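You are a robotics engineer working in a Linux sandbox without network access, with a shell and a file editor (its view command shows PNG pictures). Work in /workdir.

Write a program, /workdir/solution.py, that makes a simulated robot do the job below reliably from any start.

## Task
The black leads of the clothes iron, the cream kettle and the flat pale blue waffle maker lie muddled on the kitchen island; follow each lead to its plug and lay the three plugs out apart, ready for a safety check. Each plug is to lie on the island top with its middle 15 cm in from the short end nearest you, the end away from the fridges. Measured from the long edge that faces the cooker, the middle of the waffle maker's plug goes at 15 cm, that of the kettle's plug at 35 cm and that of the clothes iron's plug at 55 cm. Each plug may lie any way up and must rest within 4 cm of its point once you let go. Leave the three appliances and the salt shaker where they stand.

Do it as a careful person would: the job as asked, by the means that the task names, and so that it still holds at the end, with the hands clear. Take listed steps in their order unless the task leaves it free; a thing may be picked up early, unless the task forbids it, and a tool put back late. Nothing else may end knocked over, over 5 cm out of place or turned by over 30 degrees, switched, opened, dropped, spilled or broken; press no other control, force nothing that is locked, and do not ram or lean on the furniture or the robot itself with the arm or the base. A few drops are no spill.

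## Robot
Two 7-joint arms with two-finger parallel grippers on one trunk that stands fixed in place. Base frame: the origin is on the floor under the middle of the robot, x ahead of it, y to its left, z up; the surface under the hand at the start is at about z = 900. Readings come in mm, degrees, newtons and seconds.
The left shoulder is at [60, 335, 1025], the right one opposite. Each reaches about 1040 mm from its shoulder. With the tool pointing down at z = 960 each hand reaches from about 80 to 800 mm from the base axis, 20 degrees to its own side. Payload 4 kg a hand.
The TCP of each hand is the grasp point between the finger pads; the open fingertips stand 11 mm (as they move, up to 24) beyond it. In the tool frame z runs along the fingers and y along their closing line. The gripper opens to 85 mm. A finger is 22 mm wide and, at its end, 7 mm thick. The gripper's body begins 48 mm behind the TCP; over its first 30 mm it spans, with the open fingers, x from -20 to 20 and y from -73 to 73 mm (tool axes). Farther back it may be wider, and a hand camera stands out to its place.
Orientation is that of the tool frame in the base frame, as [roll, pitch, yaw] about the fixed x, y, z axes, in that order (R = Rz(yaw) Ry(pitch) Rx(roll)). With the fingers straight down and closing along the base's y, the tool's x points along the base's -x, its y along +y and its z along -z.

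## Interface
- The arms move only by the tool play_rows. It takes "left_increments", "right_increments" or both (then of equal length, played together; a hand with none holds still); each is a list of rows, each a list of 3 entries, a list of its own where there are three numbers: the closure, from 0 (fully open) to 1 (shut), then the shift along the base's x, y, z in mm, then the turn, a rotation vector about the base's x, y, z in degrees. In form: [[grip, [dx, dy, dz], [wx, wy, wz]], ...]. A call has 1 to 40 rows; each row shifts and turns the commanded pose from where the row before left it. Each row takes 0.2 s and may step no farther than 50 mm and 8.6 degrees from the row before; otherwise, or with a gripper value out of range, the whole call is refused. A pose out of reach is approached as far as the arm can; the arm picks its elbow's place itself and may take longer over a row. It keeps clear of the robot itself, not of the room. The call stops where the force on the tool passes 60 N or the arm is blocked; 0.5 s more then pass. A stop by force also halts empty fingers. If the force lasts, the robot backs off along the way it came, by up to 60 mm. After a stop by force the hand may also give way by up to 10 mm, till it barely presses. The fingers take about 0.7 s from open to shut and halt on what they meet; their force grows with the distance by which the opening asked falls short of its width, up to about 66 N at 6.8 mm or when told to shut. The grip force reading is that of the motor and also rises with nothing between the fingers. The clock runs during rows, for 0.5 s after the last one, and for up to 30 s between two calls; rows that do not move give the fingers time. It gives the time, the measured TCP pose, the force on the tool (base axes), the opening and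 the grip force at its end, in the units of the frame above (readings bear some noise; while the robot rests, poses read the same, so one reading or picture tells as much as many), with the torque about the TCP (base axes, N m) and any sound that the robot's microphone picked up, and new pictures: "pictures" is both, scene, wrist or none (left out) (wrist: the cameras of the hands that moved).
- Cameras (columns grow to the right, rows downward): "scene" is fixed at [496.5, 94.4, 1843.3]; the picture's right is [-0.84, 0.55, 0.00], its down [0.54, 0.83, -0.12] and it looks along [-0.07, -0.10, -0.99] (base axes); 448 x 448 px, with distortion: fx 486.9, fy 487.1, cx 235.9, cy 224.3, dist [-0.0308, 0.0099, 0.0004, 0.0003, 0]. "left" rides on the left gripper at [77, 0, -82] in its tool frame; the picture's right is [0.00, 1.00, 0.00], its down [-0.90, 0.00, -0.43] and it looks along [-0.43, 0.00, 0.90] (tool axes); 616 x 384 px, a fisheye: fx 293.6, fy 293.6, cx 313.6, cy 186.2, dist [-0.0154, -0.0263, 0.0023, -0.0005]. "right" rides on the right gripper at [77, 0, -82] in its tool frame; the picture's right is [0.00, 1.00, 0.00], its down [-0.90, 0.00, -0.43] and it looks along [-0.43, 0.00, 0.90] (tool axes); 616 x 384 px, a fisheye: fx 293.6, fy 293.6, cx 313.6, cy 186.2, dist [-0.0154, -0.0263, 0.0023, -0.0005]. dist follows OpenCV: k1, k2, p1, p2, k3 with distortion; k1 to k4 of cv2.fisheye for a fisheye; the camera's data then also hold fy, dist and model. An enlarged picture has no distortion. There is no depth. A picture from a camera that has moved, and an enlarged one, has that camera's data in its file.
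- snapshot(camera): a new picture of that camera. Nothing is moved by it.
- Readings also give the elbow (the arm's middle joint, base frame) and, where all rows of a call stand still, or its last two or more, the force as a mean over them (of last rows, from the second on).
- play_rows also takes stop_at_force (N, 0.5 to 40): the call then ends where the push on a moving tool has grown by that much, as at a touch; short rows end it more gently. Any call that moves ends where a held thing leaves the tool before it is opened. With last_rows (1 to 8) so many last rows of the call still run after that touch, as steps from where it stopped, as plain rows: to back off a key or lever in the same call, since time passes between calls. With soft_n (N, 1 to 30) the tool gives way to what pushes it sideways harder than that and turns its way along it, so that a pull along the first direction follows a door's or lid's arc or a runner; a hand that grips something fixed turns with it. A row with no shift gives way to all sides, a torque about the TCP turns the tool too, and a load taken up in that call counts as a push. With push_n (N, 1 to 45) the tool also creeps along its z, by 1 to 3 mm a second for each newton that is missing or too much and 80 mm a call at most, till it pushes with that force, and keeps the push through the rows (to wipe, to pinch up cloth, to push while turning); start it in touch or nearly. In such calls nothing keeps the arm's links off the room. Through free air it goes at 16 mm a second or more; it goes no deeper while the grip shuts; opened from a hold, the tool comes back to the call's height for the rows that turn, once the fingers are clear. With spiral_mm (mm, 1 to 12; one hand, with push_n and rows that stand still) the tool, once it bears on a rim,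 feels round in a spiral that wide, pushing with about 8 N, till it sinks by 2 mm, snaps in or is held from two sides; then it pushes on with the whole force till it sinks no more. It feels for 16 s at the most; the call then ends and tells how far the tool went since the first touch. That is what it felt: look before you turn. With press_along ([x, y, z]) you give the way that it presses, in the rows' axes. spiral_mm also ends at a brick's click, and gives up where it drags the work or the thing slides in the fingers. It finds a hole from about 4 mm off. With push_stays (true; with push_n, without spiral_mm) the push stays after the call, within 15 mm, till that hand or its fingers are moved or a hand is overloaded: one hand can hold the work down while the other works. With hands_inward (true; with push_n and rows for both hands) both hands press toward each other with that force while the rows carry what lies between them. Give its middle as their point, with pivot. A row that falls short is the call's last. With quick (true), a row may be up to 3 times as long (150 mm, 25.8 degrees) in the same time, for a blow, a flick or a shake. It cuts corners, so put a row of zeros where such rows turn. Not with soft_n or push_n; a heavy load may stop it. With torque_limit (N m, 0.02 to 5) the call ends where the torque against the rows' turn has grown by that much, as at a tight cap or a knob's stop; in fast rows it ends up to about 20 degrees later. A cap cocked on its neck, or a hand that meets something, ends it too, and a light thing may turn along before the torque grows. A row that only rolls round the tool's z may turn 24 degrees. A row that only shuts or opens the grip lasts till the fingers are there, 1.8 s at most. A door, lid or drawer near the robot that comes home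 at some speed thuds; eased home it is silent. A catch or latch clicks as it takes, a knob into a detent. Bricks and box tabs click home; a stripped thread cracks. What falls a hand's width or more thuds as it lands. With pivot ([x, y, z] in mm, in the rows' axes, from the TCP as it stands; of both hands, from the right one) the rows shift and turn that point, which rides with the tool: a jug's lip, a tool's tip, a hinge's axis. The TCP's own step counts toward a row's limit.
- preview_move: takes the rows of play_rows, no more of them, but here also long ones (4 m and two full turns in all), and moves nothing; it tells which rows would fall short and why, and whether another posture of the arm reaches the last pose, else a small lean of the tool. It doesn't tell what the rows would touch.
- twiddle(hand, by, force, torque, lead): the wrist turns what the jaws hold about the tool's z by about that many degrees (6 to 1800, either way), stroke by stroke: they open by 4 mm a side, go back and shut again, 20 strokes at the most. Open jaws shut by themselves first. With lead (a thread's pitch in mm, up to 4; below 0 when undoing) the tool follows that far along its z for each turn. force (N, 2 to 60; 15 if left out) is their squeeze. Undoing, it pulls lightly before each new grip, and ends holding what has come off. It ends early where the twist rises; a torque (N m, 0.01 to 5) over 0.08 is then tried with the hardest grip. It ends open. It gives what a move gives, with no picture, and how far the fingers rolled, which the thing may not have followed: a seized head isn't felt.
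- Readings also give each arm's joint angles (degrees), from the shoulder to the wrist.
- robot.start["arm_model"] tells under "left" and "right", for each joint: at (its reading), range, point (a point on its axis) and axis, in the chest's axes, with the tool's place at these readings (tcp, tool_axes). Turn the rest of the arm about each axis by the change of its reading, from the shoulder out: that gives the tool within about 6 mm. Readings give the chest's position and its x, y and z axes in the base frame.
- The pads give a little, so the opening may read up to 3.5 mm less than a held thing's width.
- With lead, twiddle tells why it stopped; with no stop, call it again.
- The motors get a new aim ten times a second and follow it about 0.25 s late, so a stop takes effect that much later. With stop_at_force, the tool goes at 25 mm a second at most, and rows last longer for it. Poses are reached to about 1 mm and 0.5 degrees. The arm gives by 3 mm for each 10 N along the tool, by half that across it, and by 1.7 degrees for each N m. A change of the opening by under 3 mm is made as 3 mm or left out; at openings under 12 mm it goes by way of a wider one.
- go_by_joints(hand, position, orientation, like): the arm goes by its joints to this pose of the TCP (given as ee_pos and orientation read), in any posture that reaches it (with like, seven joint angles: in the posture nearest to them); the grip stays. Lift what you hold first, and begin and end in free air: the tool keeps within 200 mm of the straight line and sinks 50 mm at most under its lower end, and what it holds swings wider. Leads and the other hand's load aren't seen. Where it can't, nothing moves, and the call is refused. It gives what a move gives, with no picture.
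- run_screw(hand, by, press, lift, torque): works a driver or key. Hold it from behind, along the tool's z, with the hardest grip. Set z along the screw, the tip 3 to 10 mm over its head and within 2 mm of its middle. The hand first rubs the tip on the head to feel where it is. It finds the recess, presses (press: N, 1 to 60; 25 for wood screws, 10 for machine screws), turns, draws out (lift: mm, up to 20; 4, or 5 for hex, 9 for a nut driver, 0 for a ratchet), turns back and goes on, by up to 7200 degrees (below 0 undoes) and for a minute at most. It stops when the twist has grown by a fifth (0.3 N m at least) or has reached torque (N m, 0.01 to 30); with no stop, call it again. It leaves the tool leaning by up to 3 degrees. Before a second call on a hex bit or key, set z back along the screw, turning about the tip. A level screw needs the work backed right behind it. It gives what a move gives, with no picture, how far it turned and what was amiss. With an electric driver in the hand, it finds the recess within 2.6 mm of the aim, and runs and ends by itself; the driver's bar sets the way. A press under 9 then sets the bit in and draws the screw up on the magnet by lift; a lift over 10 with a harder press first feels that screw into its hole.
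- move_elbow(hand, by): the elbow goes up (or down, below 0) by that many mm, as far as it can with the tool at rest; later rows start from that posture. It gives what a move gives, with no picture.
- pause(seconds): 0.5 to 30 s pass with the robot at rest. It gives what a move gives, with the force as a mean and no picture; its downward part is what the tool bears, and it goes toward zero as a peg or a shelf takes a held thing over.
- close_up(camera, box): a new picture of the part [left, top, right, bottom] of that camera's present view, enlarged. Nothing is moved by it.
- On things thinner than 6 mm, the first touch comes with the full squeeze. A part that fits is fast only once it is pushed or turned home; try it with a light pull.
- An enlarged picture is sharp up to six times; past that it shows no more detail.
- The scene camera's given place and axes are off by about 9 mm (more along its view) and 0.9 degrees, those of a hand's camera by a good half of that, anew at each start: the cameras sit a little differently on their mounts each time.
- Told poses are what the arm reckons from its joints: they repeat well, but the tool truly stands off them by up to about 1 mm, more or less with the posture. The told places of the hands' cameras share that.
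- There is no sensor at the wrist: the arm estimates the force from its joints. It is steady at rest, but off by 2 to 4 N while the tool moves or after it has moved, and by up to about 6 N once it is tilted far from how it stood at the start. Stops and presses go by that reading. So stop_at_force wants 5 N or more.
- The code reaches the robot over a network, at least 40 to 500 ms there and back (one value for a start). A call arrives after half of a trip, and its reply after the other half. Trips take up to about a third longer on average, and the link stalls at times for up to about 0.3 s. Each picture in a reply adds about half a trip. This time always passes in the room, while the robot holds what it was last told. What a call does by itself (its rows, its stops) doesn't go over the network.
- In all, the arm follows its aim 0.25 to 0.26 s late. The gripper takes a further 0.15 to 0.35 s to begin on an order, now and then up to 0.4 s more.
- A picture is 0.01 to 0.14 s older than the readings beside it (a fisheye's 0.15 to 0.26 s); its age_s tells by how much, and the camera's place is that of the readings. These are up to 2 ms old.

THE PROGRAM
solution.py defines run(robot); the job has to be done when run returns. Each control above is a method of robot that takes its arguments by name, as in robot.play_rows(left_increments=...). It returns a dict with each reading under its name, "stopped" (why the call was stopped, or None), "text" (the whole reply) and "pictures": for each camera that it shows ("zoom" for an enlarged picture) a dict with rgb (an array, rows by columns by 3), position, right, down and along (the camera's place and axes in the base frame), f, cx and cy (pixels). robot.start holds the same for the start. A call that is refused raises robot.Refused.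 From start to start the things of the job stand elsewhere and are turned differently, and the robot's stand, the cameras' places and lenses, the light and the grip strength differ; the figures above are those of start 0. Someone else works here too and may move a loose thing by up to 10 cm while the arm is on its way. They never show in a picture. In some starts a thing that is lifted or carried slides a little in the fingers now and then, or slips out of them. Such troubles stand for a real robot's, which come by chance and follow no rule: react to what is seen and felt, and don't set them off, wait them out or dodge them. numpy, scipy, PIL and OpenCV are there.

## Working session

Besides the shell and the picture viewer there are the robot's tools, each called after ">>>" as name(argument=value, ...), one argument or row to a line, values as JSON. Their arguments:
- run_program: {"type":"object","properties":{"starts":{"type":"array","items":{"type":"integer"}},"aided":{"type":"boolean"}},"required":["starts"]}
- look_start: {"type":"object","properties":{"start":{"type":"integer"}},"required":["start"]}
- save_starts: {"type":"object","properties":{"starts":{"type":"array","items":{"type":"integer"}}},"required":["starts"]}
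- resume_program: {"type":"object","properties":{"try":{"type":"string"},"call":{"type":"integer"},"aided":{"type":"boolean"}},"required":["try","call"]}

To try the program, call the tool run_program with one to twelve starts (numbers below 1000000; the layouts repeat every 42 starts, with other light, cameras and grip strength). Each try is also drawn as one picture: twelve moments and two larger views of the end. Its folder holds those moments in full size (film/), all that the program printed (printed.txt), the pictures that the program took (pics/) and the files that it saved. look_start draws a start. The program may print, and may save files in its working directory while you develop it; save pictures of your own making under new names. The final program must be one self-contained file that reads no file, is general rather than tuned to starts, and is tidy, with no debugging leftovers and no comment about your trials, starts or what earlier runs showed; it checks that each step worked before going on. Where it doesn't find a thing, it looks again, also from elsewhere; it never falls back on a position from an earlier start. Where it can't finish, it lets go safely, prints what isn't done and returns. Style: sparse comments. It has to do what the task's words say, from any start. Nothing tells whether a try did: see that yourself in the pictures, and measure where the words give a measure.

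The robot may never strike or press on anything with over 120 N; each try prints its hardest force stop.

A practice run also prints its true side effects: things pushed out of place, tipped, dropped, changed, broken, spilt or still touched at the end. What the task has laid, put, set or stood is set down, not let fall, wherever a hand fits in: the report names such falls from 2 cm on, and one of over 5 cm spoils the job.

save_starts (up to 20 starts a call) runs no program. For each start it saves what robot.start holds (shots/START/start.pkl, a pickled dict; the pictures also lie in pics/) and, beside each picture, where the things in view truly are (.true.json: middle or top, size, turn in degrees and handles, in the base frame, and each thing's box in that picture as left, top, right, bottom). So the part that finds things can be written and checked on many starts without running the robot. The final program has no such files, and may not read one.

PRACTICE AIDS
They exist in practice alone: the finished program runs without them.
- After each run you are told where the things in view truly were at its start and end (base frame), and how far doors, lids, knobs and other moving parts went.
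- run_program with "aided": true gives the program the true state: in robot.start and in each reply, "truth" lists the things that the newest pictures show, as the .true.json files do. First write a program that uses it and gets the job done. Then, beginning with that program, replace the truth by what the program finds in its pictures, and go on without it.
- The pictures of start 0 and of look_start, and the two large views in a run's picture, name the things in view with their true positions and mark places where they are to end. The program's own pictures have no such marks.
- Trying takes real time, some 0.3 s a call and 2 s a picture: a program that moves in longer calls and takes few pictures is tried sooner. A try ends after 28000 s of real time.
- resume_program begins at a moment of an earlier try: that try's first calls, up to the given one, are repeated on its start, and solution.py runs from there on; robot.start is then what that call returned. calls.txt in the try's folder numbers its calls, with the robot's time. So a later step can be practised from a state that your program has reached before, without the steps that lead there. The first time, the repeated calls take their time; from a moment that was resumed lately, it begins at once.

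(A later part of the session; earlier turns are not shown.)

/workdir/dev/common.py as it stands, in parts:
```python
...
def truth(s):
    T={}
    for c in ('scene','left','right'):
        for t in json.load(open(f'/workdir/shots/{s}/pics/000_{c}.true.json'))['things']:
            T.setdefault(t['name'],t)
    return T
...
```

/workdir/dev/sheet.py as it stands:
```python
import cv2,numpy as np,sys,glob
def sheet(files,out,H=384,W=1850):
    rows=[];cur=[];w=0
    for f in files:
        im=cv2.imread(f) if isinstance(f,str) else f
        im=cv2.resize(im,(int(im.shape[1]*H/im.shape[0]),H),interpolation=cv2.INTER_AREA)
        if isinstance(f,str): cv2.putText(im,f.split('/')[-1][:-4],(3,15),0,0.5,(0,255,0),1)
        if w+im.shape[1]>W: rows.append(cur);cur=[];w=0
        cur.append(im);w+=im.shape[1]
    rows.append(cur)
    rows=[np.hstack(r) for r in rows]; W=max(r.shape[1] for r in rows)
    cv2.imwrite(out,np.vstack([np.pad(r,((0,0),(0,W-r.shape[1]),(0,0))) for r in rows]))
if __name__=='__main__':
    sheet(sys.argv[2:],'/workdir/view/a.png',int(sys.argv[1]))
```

```bash
cd /workdir/dev; cat aided2.py; cat prep.py; cat t16.py; cat data.py
```

```text
import numpy as np, pickle, time, itertools
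from scipy.spatial.transform import Rotation as Rot

TOP=900.0
LOG=[]
def log(*a,**k): LOG.append(' '.join(map(str,a))); open('log.txt','w').write('\n'.join(LOG))
SIDE={'left':1,'right':-1}
DOWN=np.diag([-1.0,1.0,-1.0])
def turn(v): return Rot.from_rotvec(np.radians(v)).as_matrix()
def unit(v): return v/np.linalg.norm(v,axis=-1,keepdims=True)
def wrap(a): return (a+180)%360-180
def tool_axes(q): return turn([q[4],q[5],0])@turn([0,0,q[3]])@DOWN
def pose_of(p,R,hand):
    z=R[:,2]; ax=np.cross([0,0,-1.0],z); s=np.linalg.norm(ax)
    lean=ax/s*np.degrees(np.arctan2(s,-z[2])) if s>1e-9 else np.zeros(3)
    F=turn(-lean)@R@DOWN
    a=np.degrees(np.arctan2(F[1,0],F[0,0]))
    s=SIDE[hand]; mid=np.degrees(np.arctan2(p[1]-335*s,p[0]-60))+180*s
    return np.array([*p,mid+wrap(a-mid),lean[0],lean[1]])
def posture(hand,p,R):
    s=SIDE[hand]; S=np.array([60,335*s,1025.0]); W=p-309.5*R[:,2]
    d=np.linalg.norm(W-S); e=(W-S)/d
    al=(421**2-314**2+d*d)/(2*d); up=unit(np.array([0,0,1.0])-e*e[2])
    E=S+al*e+np.sqrt(max(421**2-al*al,0))*up
    f=unit(W-E); n=unit(np.cross(f,R[:,2]))
    j6=np.degrees(np.arccos(f@R[:,2]))
    j7=wrap(180+s*np.degrees(np.arctan2(np.cross(n,R[:,1])@R[:,2],n@R[:,1])))
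    return d,j6,j7
def strain(hand,p,R):
    d,j6,j7=posture(hand,p,R)
    return max((d-715)/15,(j6-105)/10,(abs(j7)-150)/15,(25-j6)/10,0)
HAND=np.array([[0,y,z,r] for y in(-1,1) for y,z,r in((y*36,0,13),(y*40,-25,16),(y*50,-55,23))]+
   [[0,0,-75,32],[0,0,-115,45],[0,0,-160,48],[0,0,-220,48],[0,0,-300,55],[77,0,-82,27],[50,0,-110,25],[58,-28,-165,28],[58,28,-165,28]],float)

class Rob:
    def __init__(s,robot):
        s.robot=robot; s.r=robot.start; s.grip={'left':0,'right':0}; s.shots=[]
    def pose(s,h):
        q=pose_of(np.array(s.r[h+'_ee_pos']),Rot.from_euler('xyz',s.r[h+'_orientation'],degrees=True).as_matrix(),h)
        sg=SIDE[h]; mid=np.degrees(np.arctan2(q[1]-335*sg,q[0]-60))+180*sg
        want=mid-sg*s.r[h+'_joint angles'][6]
        q[3]=want+wrap(q[3]-want); return q
    def rows(s,h,way,step=45,start=None,ang=8):
        q0=s.pose(h) if start is None else start; out=[]
        for q1 in way:
            d=q1-q0; n=int(max(1,np.ceil(np.linalg.norm(d[:3])/step),np.ceil((abs(d[3])+np.linalg.norm(d[4:]))/ang)))
            for i in range(n):
                w=Rot.from_matrix(tool_axes(q0+d*(i+1)/n)@tool_axes(q0+d*i/n).T).as_rotvec(degrees=True)
                out.append([s.grip[h],(d[:3]/n).tolist(),w.tolist()])
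            q0=q1
        return out
    def play(s,rows,pictures=None,**k):
        n=max(map(len,rows.values()))
        rows={h:r+[[s.grip[h],[0,0,0],[0,0,0]]]*(n-len(r)) for h,r in rows.items()}
        for i in range(0,n,40):
            kk=dict(k)
            if pictures and i+40>=n: kk['pictures']=pictures
            s.r=s.robot.play_rows(**{h+'_increments':r[i:i+40] for h,r in rows.items()},**kk)
            if s.r['stopped']: log('   stopped',s.r['stopped']); break
        return s.r
    def move(s,h,*way,step=45,ang=8,**k):
        r=s.play({h:s.rows(h,way,step,ang=ang)},**k); e=s.pose(h)-way[-1]
        if np.abs(e).max()>4: log('   off',h,e.round(),np.round(r[h+'_joint angles']),posture(h,way[-1][:3],tool_axes(way[-1])))
        return r
    def jaws(s,h,mm):
        s.grip[h]=float(np.clip(1-mm/85,0,1)); return s.play({h:[[s.grip[h],[0,0,0],[0,0,0]]]*2})
    def keep(s,tag,r):
        for c,p in r['pictures'].items():
            s.shots.append(dict(tag=tag,cam=c,pic=p,read={k:v for k,v in r.items() if k not in('pictures','text')}))

PARK={'left':np.array([300,480,1130,250,0,0.]),'right':np.array([290,-470,1130,-75,0,0.])}
NAMES=['waffle iron plug','kettle base plug','iron plug']
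VIEWS={'right':[[230,-10,220,-60,22,-7],[287,110,194,-38,20,11],[190,290,200,-45,-10,-10],[-10,190,240,-18,-12,-27]],
       'left':[[15,576,250,226,-22,-27],[199,450,183,216,-28,-18],[0,418,230,280,-25,-14]]}
def run(robot):
    R=Rob(robot); T={}; truths={}
    def upd(r):
        for t in r['truth']: T[t['name']]=t
    upd(robot.start); R.keep('start',robot.start)
    still=lambda h:[[R.grip[h],[0,0,0],[0,0,0]]]*3
    r=R.play({h:R.rows(h,[PARK[h]])+still(h) for h in SIDE},pictures='both'); upd(r); R.keep('park',r); sc=r['pictures']['scene']
    log('park',[(R.pose(h)-PARK[h]).round() for h in SIDE])
    u=np.array([1,-1,0])/2**.5; v=np.array([1,1,0])/2**.5
    if 'island top' in T: O=np.array(T['island top']['top'])-630*u-351*v
    else: O=np.array([*T['kettle base']['centre'][:2],900])-419*u-336*v
    at=lambda a,b,z=0: O+a*u+b*v+[0,0,z]
    def px(P):
        d=P-sc['position']; return np.array([sc['cx']+sc['f']*(d@sc['right'])/(d@sc['along']),sc['cy']+sc['f']*(d@sc['down'])/(d@sc['along'])])
    def zoom(tag):
        for us,vs in (((-30,420),(-30,730)),((110,380),(130,520))):
            P=np.array([px(at(a,b)) for a in us for b in vs]); lo=P.min(0).clip(0,447); hi=P.max(0).clip(0,447)
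            r=robot.close_up(camera='scene',box=[int(x) for x in(*lo,*hi)]); R.keep(tag,r); upd(r)
    K=at(419,336)
    def gap(p,M):
        P=p+HAND[:,:3]@M.T; r=HAND[:,3]
        k=np.maximum(np.linalg.norm(P[:,:2]-K[:2],axis=1)-82,P[:,2]-1140)-r
        w=np.maximum(np.maximum(395-(P-O)@u,(P-O)@v-230),P[:,2]-985)-r
        t=(P[6:,2]-r[6:]-950)
        return min(k.min(),w.min(),t.min()+10)
    def route(h,q1):
        q0=R.pose(h); hub=np.array([*at(90,330+SIDE[h]*110,170)])
        def cost(way):
            Q=np.vstack([np.linspace(a,b,12) for a,b in zip([q0]+way,way)])
            return max(0,25-min(gap(q[:3],tool_axes(q)) for q in Q))+max(0,max(posture(h,q[:3],tool_axes(q))[0] for q in Q)-718)+len(way)
        return min(([q1],[np.r_[hub,q0[3:]],q1],[np.r_[hub,q1[3:]],q1],[np.r_[hub,q0[3:]],np.r_[hub,q1[3:]],q1]),key=cost)
    def survey(tag,first):
        out=None
        for h in sorted(SIDE,key=lambda h:h!=first):
            R.grip[h]=0
            for w in VIEWS[h][::-1 if h==first else 1]:
                q=np.r_[at(*w[:3]),w[3:]]
                rows={h:R.rows(h,route(h,q))+still(h)}
                if out: rows[out]=R.rows(out,route(out,PARK[out]))+still(out); out=None
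                r=R.play(rows,pictures='wrist'); upd(r); r['pictures']={h:r['pictures'][h]}; R.keep(tag,r)
                if np.abs(R.pose(h)-q).max()>4: log('view off',h,w,(R.pose(h)-q).round())
            out=h
        R.move(out,*route(out,PARK[out])); zoom(tag); truths[tag]=dict(T)
    goals=[at(150,b) for b in(150,350,550)]
    anchors=[at(395,205),at(330,336),None]
    def errs(): return [float(np.linalg.norm(np.array(T[n]['centre'][:2])-g[:2])) for n,g in zip(NAMES,goals)]
    def show(tag): log(tag,' '.join('%s(%4d,%4d,%3d) y%4d t%3d'%(n[0],(T[n]['centre']-O)@u,(T[n]['centre']-O)@v,T[n]['centre'][2]-900,wrap(T[n]['yaw']-45),T[n]['tilt']) for n in NAMES),np.round(errs()),R.r['clock'])
    show('start'); survey('s0','right'); show('start')
    for it in range(8):
        e=errs()
        if max(e)<25: break
        order=[0,2,1]
        i=order[it] if it<3 else next(j for j in order if e[j]>=25)
        if e[i]<20: continue
        t=T[NAMES[i]]; c=np.array(t['centre'],float); c[2]=TOP+38 if t['tilt']<45 else TOP+33
        g=goals[i]+[0,0,c[2]-TOP]
        dy=0
        if anchors[i] is not None:
            f=lambda p:np.degrees(np.arctan2(*(p-anchors[i])[1::-1])); dy=wrap(f(g)-f(c))
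        best=[]
        for h,fl,pit,rol in itertools.product(SIDE,(0,180),range(-40,41,10),range(-20,21,10)):
            M=turn([0,0,t['yaw']-90+fl])@DOWN@turn([0,pit,0])@turn([rol,0,0])
            q=pose_of(c,M,h); q2=q.copy(); q2[:3]=g; q2[3]+=dy
            for k in (1,.5,0):
                q2[4:]=q[4:]*k; M2=tool_axes(q2)
                cost=100*max(strain(h,c,M),strain(h,c-70*M[:,2],M),strain(h,c+[0,0,40],M),strain(h,g+[0,0,40],M2),strain(h,g-70*M2[:,2],M2))+0.3*abs(pit)+abs(rol)+8*max(0,20-min(gap(c,M),gap(g,M2)))+.2*(1-k)*np.linalg.norm(q[4:])+.01*posture(h,c,M)[0]+.01*abs(q[3]-PARK[h][3])
                if abs(pose_of(g,M2,h)[3]-q2[3])>1: cost+=500
                best.append((cost,h,q,q2.copy(),pit,rol))
        cost,h,q,q2,pit,rol=min(best,key=lambda b:b[0])
        log('move',NAMES[i],h,'cost %.0f'%cost,pit,rol,'dy %.0f'%dy,q.round())
        back=lambda q,d:q-np.r_[tool_axes(q)[:,2]*d,0,0,0]
        R.grip[h]=1-56/85
        r=R.play({h:R.rows(h,route(h,back(q,70)))+still(h)},pictures='wrist'); upd(r); R.keep('h%d'%it,r); show('  hovr'); truths['h%d'%it]=dict(T)
        if np.linalg.norm(np.array(T[NAMES[i]]['centre'][:2])-c[:2])>8:
            log('MOVED'); survey('s%d'%(it+1),h); continue
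        r=R.move(h,q,step=15); upd(r); show('  down')
        r=R.jaws(h,20); upd(r); show('  grip %.1f'%r[h+'_opening'])
        lift=np.array([0,0,35,0,0,0.])
        r=R.move(h,q+lift,q2+lift,step=12,ang=4); upd(r); show('  over')
        if not r['stopped']:
            q3=q2.copy(); q3[2]=TOP+29
            r=R.play({h:R.rows(h,[q3],step=5)},stop_at_force=8); upd(r); show('  set  %s %.0f'%(r[h+'_force'],r[h+'_ee_pos'][2]))
        R.jaws(h,56)
        r=R.move(h,back(R.pose(h),70),step=15); upd(r); show('  free')
        survey('s%d'%(it+1),h); show('  end ')
    r=robot.pause(seconds=5); upd(r); show('final')
    pickle.dump(dict(shots=R.shots,O=O,truths=truths),open('out.pkl','wb'))
    print(np.round(errs()),it)
from data import *
from leads import *
import sys
os.makedirs('/tmp/h',exist_ok=True)
for d in list(runs(sys.argv[1]))[int(sys.argv[2])::2]:
    O=d['O']; isl=Island(O[:2],-45); mounts={c:np.zeros(6) for c in('scene','left','right')}
    for tag in [t for t in d['truths'] if t[0]=='s'][:5]:
        T=d['truths'][tag]; K=np.array(T['kettle base']['centre'][:2])
        wanted=lambda P:((P-O)@U>15)&((P-O)@U<380)&((P-O)@V>20)&((P-O)@V<680)&(norm(P[...,:2]-K)>110)
        vs=[View(p,p['cam'],mounts) for p in pics(d,tag)]; calibrate(vs,vs[-2],wanted,K,tag=='s0')
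        K,_=find_kettle(vs,K,18); w,o=find_blue(vs[:-1],isl,K); solid=isl.from_base(np.vstack([w,o,kettle_points(vs[:-1],K)]))
        pickle.dump(dict(pics=pics(d,tag),mounts=mounts,nudges=[v.nudge for v in vs],O=O,K=K,w=isl.from_base(w),T=T,solid=solid,grid=Hull(vs[::-1],isl,K).grid.astype('f2')),open('/tmp/h/%s%s.pkl'%(d['name'][9:],tag),'wb'))
from t11 import *
from plan import *
np.set_printoptions(linewidth=200,suppress=True,precision=0)
a=np.linspace(0,np.radians(200),40); p=Plug(np.zeros(3),turn([0,0,200-90]),0); c=np.c_[60*np.sin(a),60-60*np.cos(a),0*a]; p.centre=c[-1]+p.axes[:,1]*20; p.lead=c[::-1]; print('test 200:',winding(p,0))
for n in sys.argv[1:]:
    d,isl,vs,H=load(n); tr=Tracer(H,isl.from_base(np.r_[d['K'],0])[:2],d['w'],d['solid']); _,plugs,thr=tr.solve()[0]
    leads=np.vstack([p.lead for p in plugs]+[thr]); st=tr.marks[spatial.cKDTree(leads).query(tr.marks)[0]>7]
    S=Scene(isl,d['solid'],plugs,leads,st); t=time.time(); G=[S.grips(k) for k in range(3)]; t1=time.time()
    sc,(k,way,home)=S.next_move([k for k in range(3) if S.error(k)>22],[g[0][0] for g in G]); t2=time.time()
    print(n,[(int(g[0][0]),g[0][3]) for g in G],'wound',[int(winding(plugs[k],bearing(GOALS[k]-plugs[k].lead[-1,:2]))) for k in(0,1)],'score %.0f'%sc,'WKI'[k],home,way.tolist() if 0 else way.ravel())
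    h=S.handling(k,way,G[k][:60]); print('    %.0f'%h[0],h[1],h[2][0],h[2][-1],h[3],'%.1f %.1f %.1f'%(t1-t,t2-t1,time.time()-t2))
import pickle,glob,numpy as np,cv2,os
U=np.array([1,-1,0])/2**.5; V=np.array([1,1,0])/2**.5
NAMES=['waffle iron plug','kettle base plug','iron plug']
def runs(pat='008*'):
    for f in sorted(glob.glob(f'/workdir/runs/{pat}/out.pkl')):
        d=pickle.load(open(f,'rb')); d['name']=f.split('/')[-2]
        for s in d['shots']: s['pic']['cam']='scene' if s['cam']=='zoom' else s['cam']
        yield d
def pics(d,tag): return [s['pic'] for s in d['shots'] if s['tag']==tag]
def project(p,P):
    c=(P-p['position'])@np.array([p['right'],p['down'],p['along']]).T
    r=np.hypot(c[...,0],c[...,1])+1e-9
    if p.get('model')=='fisheye':
        t=np.arctan2(r,c[...,2]);k=p['dist']; s=t*(1+k[0]*t**2+k[1]*t**4+k[2]*t**6+k[3]*t**8)/r
    else: s=1/c[...,2]
    return p['cx']+p['f']*c[...,0]*s,p['cy']+p['f']*c[...,1]*s
```

View /workdir/start0/pics/000_scene.png

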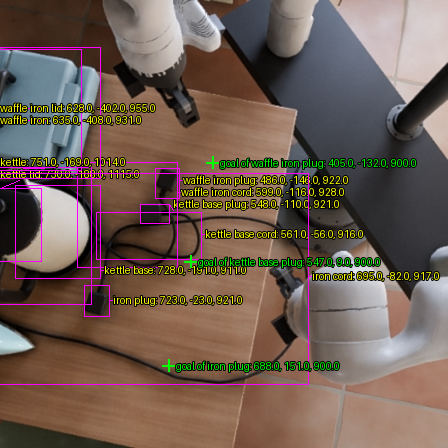

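```bash
cd /workdir; ls runs/008_start22 runs/008_start22/film; cat runs/008_start22/log.txt | head -70; cat dev/t10.py; cat dev/t11.py; cat dev/t7.py
```

```text
runs/008_start22:
calls.txt
film
film.png
log.txt
out.pkl
pics
printed.txt
solution.py

runs/008_start22/film:
00_0s.png
01_20s.png
02_48s.png
03_65s.png
04_93s.png
05_113s.png
06_150s.png
07_182s.png
08_233s.png
09_274s.png
10_341s.png
11_396s.png
park [array([ 1., -1., -0., -0.,  0., -0.]), array([0., 0., 0., 0., 0., 0.])]
start w( 314, 137, 20) y -80 t 21 k( 279, 293, 21) y  79 t  1 i( 205, 385, 20) y -86 t 25 [165. 141. 173.] 7.7
start w( 314, 137, 20) y -80 t 21 k( 279, 293, 21) y  79 t  1 i( 205, 385, 20) y -86 t 25 [165. 141. 173.] 35.5
move waffle iron plug right cost 19 -10 -10 dy -27 [ 513. -257.  938. -124.  -14.   -3.]
  hovr w( 314, 137, 20) y -80 t 21 k( 279, 293, 21) y  79 t  1 i( 205, 385, 20) y -86 t 25 [165. 141. 173.] 40.0
  down w( 314, 137, 20) y -80 t 21 k( 279, 293, 21) y  79 t  1 i( 205, 385, 20) y -86 t 25 [165. 141. 173.] 41.9
  grip 36.0 w( 317, 138, 22) y -78 t 23 k( 279, 293, 21) y  79 t  1 i( 205, 385, 20) y -86 t 25 [168. 141. 173.] 43.8
  over w( 156, 151, 52) y-105 t 29 k( 279, 293, 21) y  79 t  1 i( 205, 385, 20) y -86 t 25 [  6. 141. 173.] 47.9
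   stopped stopped in row 9 (right hand): the force on the tool changed by as much as was asked; the commanded pose now lies on the row's line, as far along as the tool got
  set  [1.7, -1.1, 1.5] 942 w( 155, 152, 21) y-106 t 30 k( 279, 293, 21) y  79 t  1 i( 205, 385, 20) y -86 t 25 [  6. 141. 173.] 50.4
  free w( 232, 153, 20) y-106 t 25 k( 279, 293, 21) y  79 t  1 i( 205, 385, 20) y -86 t 25 [ 83. 141. 173.] 53.7
  end  w( 232, 153, 20) y-106 t 25 k( 279, 293, 21) y  79 t  1 i( 205, 385, 20) y -86 t 25 [ 83. 141. 173.] 79.8
move iron plug left cost 10 10 0 dy 0 [611.  -4. 938. 229.   8.  -7.]
  hovr w( 232, 153, 20) y-106 t 25 k( 279, 293, 21) y  79 t  1 i( 205, 385, 20) y -86 t 25 [ 83. 141. 173.] 85.2
  down w( 232, 153, 20) y-106 t 25 k( 279, 293, 21) y  79 t  1 i( 205, 385, 20) y -86 t 25 [ 83. 141. 173.] 87.1
  grip 36.0 w( 232, 153, 20) y-106 t 25 k( 279, 293, 21) y  79 t  1 i( 205, 386, 20) y -86 t 25 [ 83. 141. 173.] 88.8
  over w( 232, 153, 20) y-106 t 25 k( 279, 293, 21) y  79 t  1 i( 150, 550, 53) y -86 t 25 [ 83. 141.   1.] 93.2
   stopped stopped in row 9 (left hand): the force on the tool changed by as much as was asked; the commanded pose now lies on the row's line, as far along as the tool got
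  set  [-1.0, 0.1, 1.0] 938 w( 232, 153, 20) y-106 t 25 k( 279, 293, 21) y  79 t  1 i( 149, 549, 20) y -86 t 26 [ 83. 141.   0.] 96.0
  free w( 232, 153, 20) y-106 t 25 k( 279, 293, 21) y  79 t  1 i( 149, 549, 20) y -85 t 25 [ 83. 141.   0.] 99.5
  end  w( 232, 153, 20) y-106 t 25 k( 279, 293, 21) y  79 t  1 i( 149, 549, 20) y -85 t 25 [ 83. 141.   0.] 124.8
move kettle base plug left cost 19 40 0 dy -45 [ 598. -122.  938.  214.   22.  -33.]
  hovr w( 232, 153, 20) y-106 t 25 k( 279, 293, 21) y  79 t  1 i( 149, 549, 20) y -85 t 25 [ 83. 141.   0.] 130.6
  down w( 232, 153, 20) y-106 t 25 k( 279, 293, 21) y  79 t  1 i( 149, 549, 20) y -85 t 25 [ 83. 141.   0.] 132.5
  grip 36.0 w( 232, 153, 20) y-106 t 25 k( 279, 293, 22) y  79 t  1 i( 149, 549, 20) y -85 t 25 [ 83. 141.   0.] 134.3
  over w( 232, 153, 20) y-106 t 25 k( 142, 353, 59) y  42 t 28 i( 149, 549, 20) y -85 t 25 [83.  9.  0.] 138.1
   stopped stopped in row 9 (left hand): the force on the tool changed by as much as was asked; the commanded pose now lies on the row's line, as far along as the tool got
  set  [-0.6, -0.9, -0.8] 938 w( 232, 153, 20) y-106 t 25 k( 144, 354, 24) y  42 t 28 i( 149, 549, 20) y -85 t 25 [83.  7.  0.] 140.8
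  free w( 232, 153, 20) y-106 t 25 k( 248, 345, 21) y  63 t 52 i( 149, 549, 20) y -85 t 25 [83. 98.  0.] 144.2
  end  w( 232, 153, 20) y-106 t 25 k( 248, 345, 21) y  63 t 52 i( 149, 549, 20) y -85 t 25 [83. 98.  0.] 171.6
move waffle iron plug right cost 6 0 0 dy -5 [ 466. -188.  938. -151.    0.    0.]
  hovr w( 232, 153, 20) y-106 t 25 k( 248, 345, 21) y  63 t 52 i( 149, 549, 20) y -85 t 25 [83. 98.  0.] 176.1
  down w( 232, 153, 20) y-106 t 25 k( 248, 345, 21) y  63 t 52 i( 149, 549, 20) y -85 t 25 [83. 98.  0.] 177.9
  grip 36.0 w( 232, 153, 20) y-106 t 25 k( 248, 345, 21) y  63 t 52 i( 149, 549, 20) y -85 t 25 [83. 98.  0.] 179.7
  over w( 151, 152, 51) y-111 t 29 k( 248, 345, 21) y  63 t 52 i( 149, 549, 20) y -85 t 25 [ 3. 98.  0.] 182.5
   stopped stopped in row 8 (right hand): the force on the tool changed by as much as was asked; the commanded pose now lies on the row's line, as far along as the tool got
  set  [0.2, -2.0, 1.2] 941 w( 151, 153, 19) y-111 t 29 k( 248, 345, 21) y  63 t 52 i( 149, 549, 20) y -85 t 25 [ 4. 98.  0.] 184.9
  free w( 214, 154, 20) y-118 t 25 k( 248, 345, 21) y  63 t 52 i( 149, 549, 20) y -85 t 25 [64. 98.  0.] 188.7
  end  w( 214, 154, 20) y-118 t 25 k( 248, 345, 21) y  63 t 52 i( 149, 549, 20) y -85 t 25 [64. 98.  0.] 215.4
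move waffle iron plug right cost 6 0 0 dy -3 [ 454. -174.  938. -163.    0.    0.]
  hovr w( 214, 154, 20) y-118 t 25 k( 248, 345, 21) y  63 t 52 i( 149, 549, 20) y -85 t 25 [64. 98.  0.] 220.3
  down w( 214, 154, 20) y-118 t 25 k( 248, 345, 21) y  63 t 52 i( 149, 549, 20) y -85 t 25 [64. 98.  0.] 222.3
  grip 36.0 w( 213, 153, 20) y-118 t 25 k( 248, 345, 21) y  63 t 52 i( 149, 549, 20) y -85 t 25 [64. 98.  0.] 224.0
  over w( 149, 148, 54) y-120 t 25 k( 248, 345, 21) y  63 t 52 i( 149, 549, 20) y -85 t 25 [ 1. 98.  0.] 226.6
   stopped stopped in row 9 (right hand): the force on the tool changed by as much as was asked; the commanded pose now lies on the row's line, as far along as the tool got
  set  [0.9, -2.3, 0.2] 939 w( 151, 150, 20) y-120 t 25 k( 248, 345, 21) y  63 t 52 i( 149, 549, 20) y -85 t 25 [ 2. 98.  0.] 229.2
  free w( 200, 154, 20) y-131 t 25 k( 248, 345, 21) y  63 t 52 i( 149, 549, 20) y -85 t 25 [50. 98.  0.] 232.6
  end  w( 200, 154, 20) y-131 t 25 k( 248, 345, 21) y  63 t 52 i( 149, 549, 20) y -85 t 25 [50. 98.  0.] 260.2
move waffle iron plug right cost 6 0 0 dy -2 [ 444. -164.  938. -176.    0.    0.]
  hovr w( 200, 154, 20) y-131 t 25 k( 248, 345, 21) y  63 t 52 i( 149, 549, 20) y -85 t 25 [50. 98.  0.] 265.4
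  down w( 200, 154, 20) y-131 t 25 k( 248, 345, 21) y  63 t 52 i( 149, 549, 20) y -85 t 25 [50. 98.  0.] 267.2
  grip 36.0 w( 200, 154, 20) y-131 t 25 k( 248, 345, 21) y  63 t 52 i( 149, 549, 20) y -85 t 25 [50. 98.  0.] 269.0
  over w( 149, 148, 53) y-133 t 25 k( 248, 345, 21) y  63 t 52 i( 149, 549, 20) y -85 t 25 [ 1. 98.  0.] 271.4
   stopped stopped in row 9 (right hand): the force on the tool changed by as much as was asked; the commanded pose now lies on the row's line, as far along as the tool got
  set  [0.8, -1.8, 1.0] 939 w( 149, 149, 20) y-134 t 25 k( 248, 345, 21) y  63 t 52 i( 149, 549, 20) y -85 t 25 [ 1. 98.  0.] 274.0
  free w( 178, 155, 20) y-147 t 25 k( 248, 345, 21) y  63 t 52 i( 149, 549, 20) y -85 t 25 [29. 98.  0.] 277.6
  end  w( 178, 155, 20) y-147 t 25 k( 248, 345, 21) y  63 t 52 i( 149, 549, 20) y -85 t 25 [29. 98.  0.] 305.0
move waffle iron plug right cost 5 0 0 dy -0 [ 429. -148.  938.  -12.    0.    0.]
  hovr w( 178, 155, 20) y-147 t 25 k( 248, 345, 21) y  63 t 52 i( 149, 549, 20) y -85 t 25 [29. 98.  0.] 309.2
  down w( 178, 155, 20) y-147 t 25 k( 248, 345, 21) y  63 t 52 i( 149, 549, 20) y -85 t 25 [29. 98.  0.] 311.1
  grip 36.0 w( 178, 155, 20) y-147 t 25 k( 248, 345, 21) y  63 t 52 i( 149, 549, 20) y -85 t 25 [29. 98.  0.] 312.9
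  over w( 151, 149, 54) y-148 t 25 k( 248, 345, 21) y  63 t 52 i( 149, 549, 20) y -85 t 25 [ 1. 98.  0.] 314.8
   stopped stopped in row 9 (right hand): the force on the tool changed by as much as was asked; the commanded pose now lies on the row's line, as far along as the tool got
  set  [0.1, -1.5, 0.1] 938 w( 151, 149, 20) y-148 t 25 k( 248, 345, 21) y  63 t 52 i( 149, 549, 20) y -85 t 25 [ 1. 98.  0.] 317.5
  free w( 171, 152, 20) y-155 t 25 k( 248, 345, 21) y  63 t 52 i( 149, 549, 20) y -85 t 25 [21. 98.  0.] 320.9
  end  w( 171, 152, 20) y-155 t 25 k( 248, 345, 21) y  63 t 52 i( 149, 549, 20) y -85 t 25 [21. 98.  0.] 344.0
move kettle base plug right cost 10 10 0 dy 2 [ 613.  -63.  933. -162.    3.  -10.]
  hovr w( 171, 152, 20) y-155 t 25 k( 248, 345, 21) y  63 t 52 i( 149, 549, 20) y -85 t 25 [21. 98.  0.] 349.1
  down w( 171, 152, 20) y-155 t 25 k( 240, 341, 21) y  70 t 53 i( 149, 549, 20) y -85 t 25 [21. 91.  0.] 351.0
  grip 54.0 w( 171, 152, 20) y-155 t 25 k( 241, 341, 21) y  69 t 54 i( 149, 549, 20) y -85 t 25 [21. 92.  0.] 352.7
from data import *
from room import *
from sheet import sheet
G=grid(np.arange(-30,30.1,1),np.arange(-50,30.1,1),np.arange(-36,24.1,1)); acc=[]
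for d in runs():
    O=d['O']; isl=Island(O[:2],-45); mounts={c:np.zeros(6) for c in('scene','left','right')}
    for tag in [t for t in d['truths'] if t[0]=='s'][:4:3]:
        T=d['truths'][tag]; K=np.array(T['kettle base']['centre'][:2]); k=isl.from_base(np.r_[K,0])[:2]
        wanted=lambda P:((P-O)@U>15)&((P-O)@U<380)&((P-O)@V>20)&((P-O)@V<680)&(norm(P[...,:2]-K)>110)
        vs=[View(p,p['cam'],mounts) for p in pics(d,tag)]; calibrate(vs,vs[-2],wanted,K,tag=='s0'); H=Hull(vs[::-1],isl,K)
        for n in NAMES:
            c=isl.from_base(np.array(T[n]['centre'])); p=fit_plug(H,c+[0,0,8]); ax=isl.axes.T@p.axes
            if abs((np.degrees(np.arctan2(ax[1,0],ax[0,0]))-T[n]['yaw']+180)%360-180)<8 and abs(np.degrees(np.arccos(ax[2,2]))-T[n]['tilt'])<10:
                acc.append(H.measure(p.points(G)).astype('f2'))
A=np.array(acc,'f4'); print(len(A)); out=[]
for q in (15,50):
  M=np.percentile(A,q,axis=0)
  for sl in (M[30],M[:,50],M[:,:,36],M[:,:,42]):
    im=cv2.applyColorMap(np.clip((sl.T[::-1]+4)*14,0,255).astype('u1'),cv2.COLORMAP_TURBO); im[abs(sl.T[::-1])<.5]=255
    out.append(cv2.resize(im,None,fx=4,fy=4,interpolation=0))
  f=lambda a,x:(x[a>0].min().item(),x[a>0].max().item()) if (a>0).any() else None
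  print('x',f(M[:,50,36],G[:,0,0,0]),'y',f(M[42,:,36],G[0,:,0,1]),'z',f(M[30,62,:],G[0,0,:,2]),f(M[30,38,:],G[0,0,:,2]),'sleeve',[(y,f(M[30,50+y,:],G[0,0,:,2]),round(M[30,50+y].max().item(),1)) for y in(-24,-28,-32,-36,-40)])
  print([round(M[tuple((b[:3]+[30,50,36]).astype(int))].item(),1) for b in BALLS[:21]])
sheet(out,'/workdir/view/b.png',240,1200)
from data import *
from leads import *
from sheet import sheet
import sys,time
def load(n):
    d=pickle.load(open(f'/tmp/h/{n}.pkl','rb')); isl=Island(d['O'][:2],-45)
    vs=[View(p,p['cam'],d['mounts']) for p in d['pics']]
    for v,g in zip(vs,d['nudges']): v.nudge=g; v.place()
    H=Hull.__new__(Hull); H.views,H.island,H.kettle,H.grid=vs[::-1],isl,d['K'],d['grid'].astype('f4')
    return d,isl,vs,H
COL=[(255,160,0),(0,220,255),(255,0,255),(0,255,0)]
def draw(H,plugs,extra,name,marks=None,S=1.15):
    g=H.grid; z=g.argmax(2)*2-6; m=g.max(2)
    im=np.clip(60+z*2.5,0,255)[...,None]*np.clip((m+.5)/2,0,1)[...,None]*np.ones(3)
    im=cv2.resize(im.astype('u1'),None,fx=2*S,fy=2*S); px=lambda P:np.int32(((P[...,1::-1]+41)*S*8).round())
    if marks is not None:
        for p in marks: cv2.circle(im,px(p),8,(0,0,255),-1,shift=3)
    for p,c in zip(plugs,COL):
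        cv2.polylines(im,[px(p.lead)],False,c,1,cv2.LINE_AA,3)
        cv2.polylines(im,[px(p.points(np.array([[0,-33,0],[0,-20,0],[18,-20,0],[18,20,0],[-18,20,0],[-18,-20,0],[0,-20,0.]])))],False,c,1,cv2.LINE_AA,3)
    if extra is not None: cv2.polylines(im,[px(extra)],False,COL[3],1,cv2.LINE_AA,3)
    im=im[int(130*S):int(460*S),int(110*S):int(640*S)].copy(); cv2.putText(im,name,(5,20),0,.7,(0,255,255),2); return im
if __name__=='__main__':
  out=[]
  for n in sys.argv[1:]:
    d,isl,vs,H=load(n); T=d['T']; t=time.time()
    tr=Tracer(H,isl.from_base(np.r_[d['K'],0])[:2],d['w'],d['solid']); res=tr.solve(); msg=''
    if res:
        for p,nm in zip(res[0][1],NAMES):
            ax=isl.axes.T@p.axes; c=isl.to_base(p.centre)
            msg+='|m%d e%d y%d t%d/%d L%d '%(p.misfit,norm((c-T[nm]['centre'])[:2]),(np.degrees(np.arctan2(ax[1,0],ax[0,0]))-T[nm]['yaw']+180)%360-180,np.degrees(np.arccos(ax[2,2])),T[nm]['tilt'],5*len(p.lead))
        for a,b in ():
            x=[int(round(c[2])) for c in crossings(res[0][1][a].lead,res[0][1][b].lead) if a!=b or c[0]<c[1]-2]
            if x: msg+=' %s%s'%('WKI'[a]+'WKI'[b],x)
    print(n,'%.0fs'%(time.time()-t),[int(p[0].misfit) for p in tr.plugs],[int(r[0]-res[0][0]) for r in res[1:3]],msg)
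    out.append(draw(H,*(res[0][1:] if res else([],None)),n,tr.marks))
  sheet(out,'/workdir/view/a.png',379)
from common import *
from data import *
from room import *
from sheet import sheet
import time
e=[]
for s in range(1):
    st=load(s); T=truth(s)
    O=np.array(T['island top']['top'])-630*U-351*V if 'island top' in T else np.array([*T['kettle base']['centre'][:2],900])-419*U-336*V
    m={c:np.zeros(6) for c in('scene','left','right')}
    vs=[View(st['pictures'][c],c,m) for c in ['scene']]; t=time.time()
    q,I=find_island(vs[:1],Island((250,-100),-45),150,15)
    k,q=find_kettle(vs,I.to_base([420,350,0])[:2],240)
    e.append('%d:%s %d'%(s,I.from_base(np.r_[k,0])[:2].round().astype(int)-[419,336],q))
print(*e,time.time()-t)
out=[]
for d in runs():
    O=d['O']; m={c:np.zeros(6) for c in('scene','left','right')}
    sc=View(pics(d,'park')[0],'scene',m); q,I=find_island([sc],Island((250,-100),-45),150,15); k,_=find_kettle([sc],I.to_base([420,350,0])[:2],240)
    vs=[View(p,p['cam'],m) for p in pics(d,'s0')]
    def wanted(P):
        p=I.from_base(P); return (p[...,0]>25)&(p[...,0]<380)&(p[...,1]>30)&(p[...,1]<670)&(norm(P[...,:2]-k)>115)
    c=calibrate(vs,vs[-2],wanted,k,True); sc.place(); t=time.time()
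    q2,I2=find_island(vs[:-1]+[sc],I,70,3); t1=time.time(); k2,q3=find_kettle(vs,k,50); w,o=find_blue(vs[:-1]+[sc],I2,k2); kp=kettle_points(vs[:-1]+[sc],k2)
    print(d['name'][9:],I.from_base(O).round()[:2],'%.2f'%q2,I2.from_base(O+150*U+150*V).round(1)[:2]-150,I2.from_base(O+150*U+550*V).round(1)[:2]-[150,550],round(I2.heading,1),(k2-d['truths']['s0']['kettle base']['centre'][:2]).round(1),int(q3),'%.1f %.1f'%(t1-t,time.time()-t1))
    im=np.zeros((300,380,3),'u1')
    for P,col in((w,(1,.5,0)),(o,(0,1,0)),(kp,(0,0,1))):
        for p in I2.from_base(P[np.argsort(P[:,2])]): cv2.circle(im,(int(p[1]/2+10),int(p[0]/2)),2,tuple(float(x)*min(255,60+p[2]*1.5) for x in col),-1)
    out.append(im[140:])
sheet(out,'/workdir/view/a.png',160,1600)
```

```bash
cd /workdir; df -h . /tmp | cat; du -sh runs/008_start22/*; ls runs/008_start22/pics | head -30; cat runs/008_start22/pics/$(ls runs/008_start22/pics | grep json | sed -n 5p) | head -c 900; echo; grep -h -E "MOVED|stopped|off" runs/008*/log.txt | sed -E 's/row [0-9]+/row N/; s/(left|right) hand/hand/' | cut -c1-200 | sort | uniq -c; cat dev/common.py; cd dev; python -c "
from common import *
from data import U,V
import collections
A=collections.defaultdict(list)
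for s in range(42):
    T=truth(s)
    O=np.array([*T['kettle base']['centre'][:2],900])-419*U-336*V if 'island top' not in T else np.array(T['island top']['top'])-630*U-351*V
    A['O'].append(O)
    for n,t in T.items():
        c=np.array(t.get('centre',t.get('top')))-O; A[n].append([c@U,c@V,c[2]])
for n,a in A.items(): print(n,len(a),np.min(a,0).round(),np.max(a,0).round())
"
```

```text
Filesystem      Size  Used Avail Use% Mounted on
/dev/vda        252G  3.0G   79G   4% /
/dev/vda        252G  3.0G   79G   4% /
4.0K	runs/008_start22/calls.txt
2.3M	runs/008_start22/film
1.2M	runs/008_start22/film.png
12K	runs/008_start22/log.txt
63M	runs/008_start22/out.pkl
36M	runs/008_start22/pics
4.0K	runs/008_start22/printed.txt
12K	runs/008_start22/solution.py
000_left.json
000_left.png
000_right.json
000_right.png
000_scene.json
000_scene.png
001_left.json
001_left.png
001_right.json
001_right.png
001_scene.json
001_scene.png
002_right.json
002_right.png
004_right.json
004_right.png
005_right.json
005_right.png
007_right.json
007_right.png
008_left.json
008_left.png
008_right.json
008_right.png
010_left.json
010_left.png
011_left.json
011_left.png
014_zoom.json
014_zoom.png
{"position": [269.8, -395.0, 1210.8], "right": [0.9649, 0.2629, 0.0019], "down": [0.2365, -0.8711, 0.4304], "along": [0.1148, -0.4149, -0.9026], "f": 293.6, "cx": 313.6, "cy": 186.2, "fy": 293.6, "dist": [-0.0154, -0.0263, 0.0023, -0.0005], "model": "fisheye", "age_s": 0.229}
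      1    off left [ 0.  1. -5.  0.  1.  0.] [ 20.  32.  -7.  82.   5.  47. -14.] (np.float64(560.7040997489617), np.float64(47.251498958972256), np.float64(-9.670963509705985))
      1    off left [ 0.  5. -2.  1.  1.  0.] [  12.   48.  -45.   51.   32.   91. -115.] (np.float64(663.9661122604576), np.float64(85.88436608638386), np.float64(-98.19187440201159))
      1    off left [-1. -1. -8. -1.  0. -0.] [  24.   53.  -21.   40.   17.   89. -107.] (np.float64(695.2377747947482), np.float64(89.70156647693952), np.float64(-100.59632193249604))
      1    off left [-2. -9. -2. -1. -1.  0.] [  11.   50.  -46.   56.   32.   85. -116.] (np.float64(650.6946653336461), np.float64(80.84243360706066), np.float64(-98.99202769973783))
      1    off left [-23. -35.   0.  14.  -0.   0.] [  34.   51.    1.   40.   -1.   89. -119.] (np.float64(695.2377747947482), np.float64(89.70156647693952), np.float64(-103.00449871250134))
      1    off right [  3.   7. -41.  -1.   0.  -0.] [176. -60.  95.  58.  58.  91.  24.] (np.float64(667.6691294433415), np.float64(84.13275875478617), np.float64(56.998354912559876))
      1    off right [ -2. -10.   1.   3.   0.   0.] [ 34.  46.  17.  53. -21.  78.  54.] (np.float64(669.4315424840509), np.float64(77.33040647011902), np.float64(42.51212804669419))
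      1    off right [-1. -0. -4. -0. -0.  0.] [ 13.  26. -27.  92.  12.  66.  88.] (np.float64(516.2600616709885), np.float64(64.69625297290858), np.float64(99.01281208019964))
      1    off right [-12. -41.  -0.  13.   0.   0.] [176. -65.  90.  60.  64.  92.  22.] (np.float64(671.4699979941421), np.float64(78.15416150216079), np.float64(41.382777920670776))
     43    stopped stopped in row N (hand): the force on the tool changed by as much as was asked; the commanded pose now lies on the row's line, as far along as the tool got
      2    stopped stopped in row N (hand): the held thing left the tool; the commanded pose is now the measured one
      1 view off right [-10, 190, 240, -18, -12, -27] [ 175. -126.  -38.  -23.   11.   21.]
      1 view off right [-10, 190, 240, -18, -12, -27] [ 187.  -42. -121.  -71.   20.   21.]
      1 view off right [-10, 190, 240, -18, -12, -27] [ 41. -69. -64. -26.   6.  13.]
      1 view off right [190, 290, 200, -45, -10, -10] [-164.    1.  -23.    1.    4.   -4.]
      1 view off right [190, 290, 200, -45, -10, -10] [-18. -67.  -1.   2.  10.   7.]
      1 view off right [190, 290, 200, -45, -10, -10] [-24.  27. -79. -44.  17.   4.]
import pickle,cv2,numpy as np,sys,json
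def load(s): return pickle.load(open(f'/workdir/shots/{s}/start.pkl','rb'))
def truth(s):
    T={}
    for c in ('scene','left','right'):
        for t in json.load(open(f'/workdir/shots/{s}/pics/000_{c}.true.json'))['things']:
            T.setdefault(t['name'],t)
    return T
def frame(T):
    t=T['island top']; a=np.radians(t['yaw']); u=np.array([np.cos(a),np.sin(a)])
    if u[0]<0: u=-u
    v=np.array([-u[1],u[0]])
    o=np.array(t['top'][:2])-u*t['size'][0]/2-v*t['size'][1]/2
    return o,u,v
O 42 [ 193. -132.  900.] [299. -61. 900.]
waffle iron plug 42 [140. 137.  20.] [322. 325.  22.]
island top 41 [630. 351.   0.] [630. 351.   0.]
kettle base plug 42 [148. 239.  21.] [295. 463.  21.]
iron plug 42 [170. 386.  20.] [298. 533.  21.]
waffle iron cord 38 [228. 117.   7.] [361. 335.  80.]
kettle base cord 39 [198. 244.   9.] [328. 424.  54.]
kettle lid 33 [418. 339. 215.] [420. 340. 215.]
waffle iron lid 26 [497. 116.  55.] [499. 116.  55.]
kettle 26 [418. 367. 114.] [421. 368. 114.]
iron cord 13 [273. 361. -73.] [426. 507.  27.]
waffle iron 24 [506. 116.  31.] [508. 117.  31.]
kettle base 23 [419. 335.  11.] [421. 336.  11.]
kettle switch 1 [517. 392.  38.] [517. 392.  38.]
```

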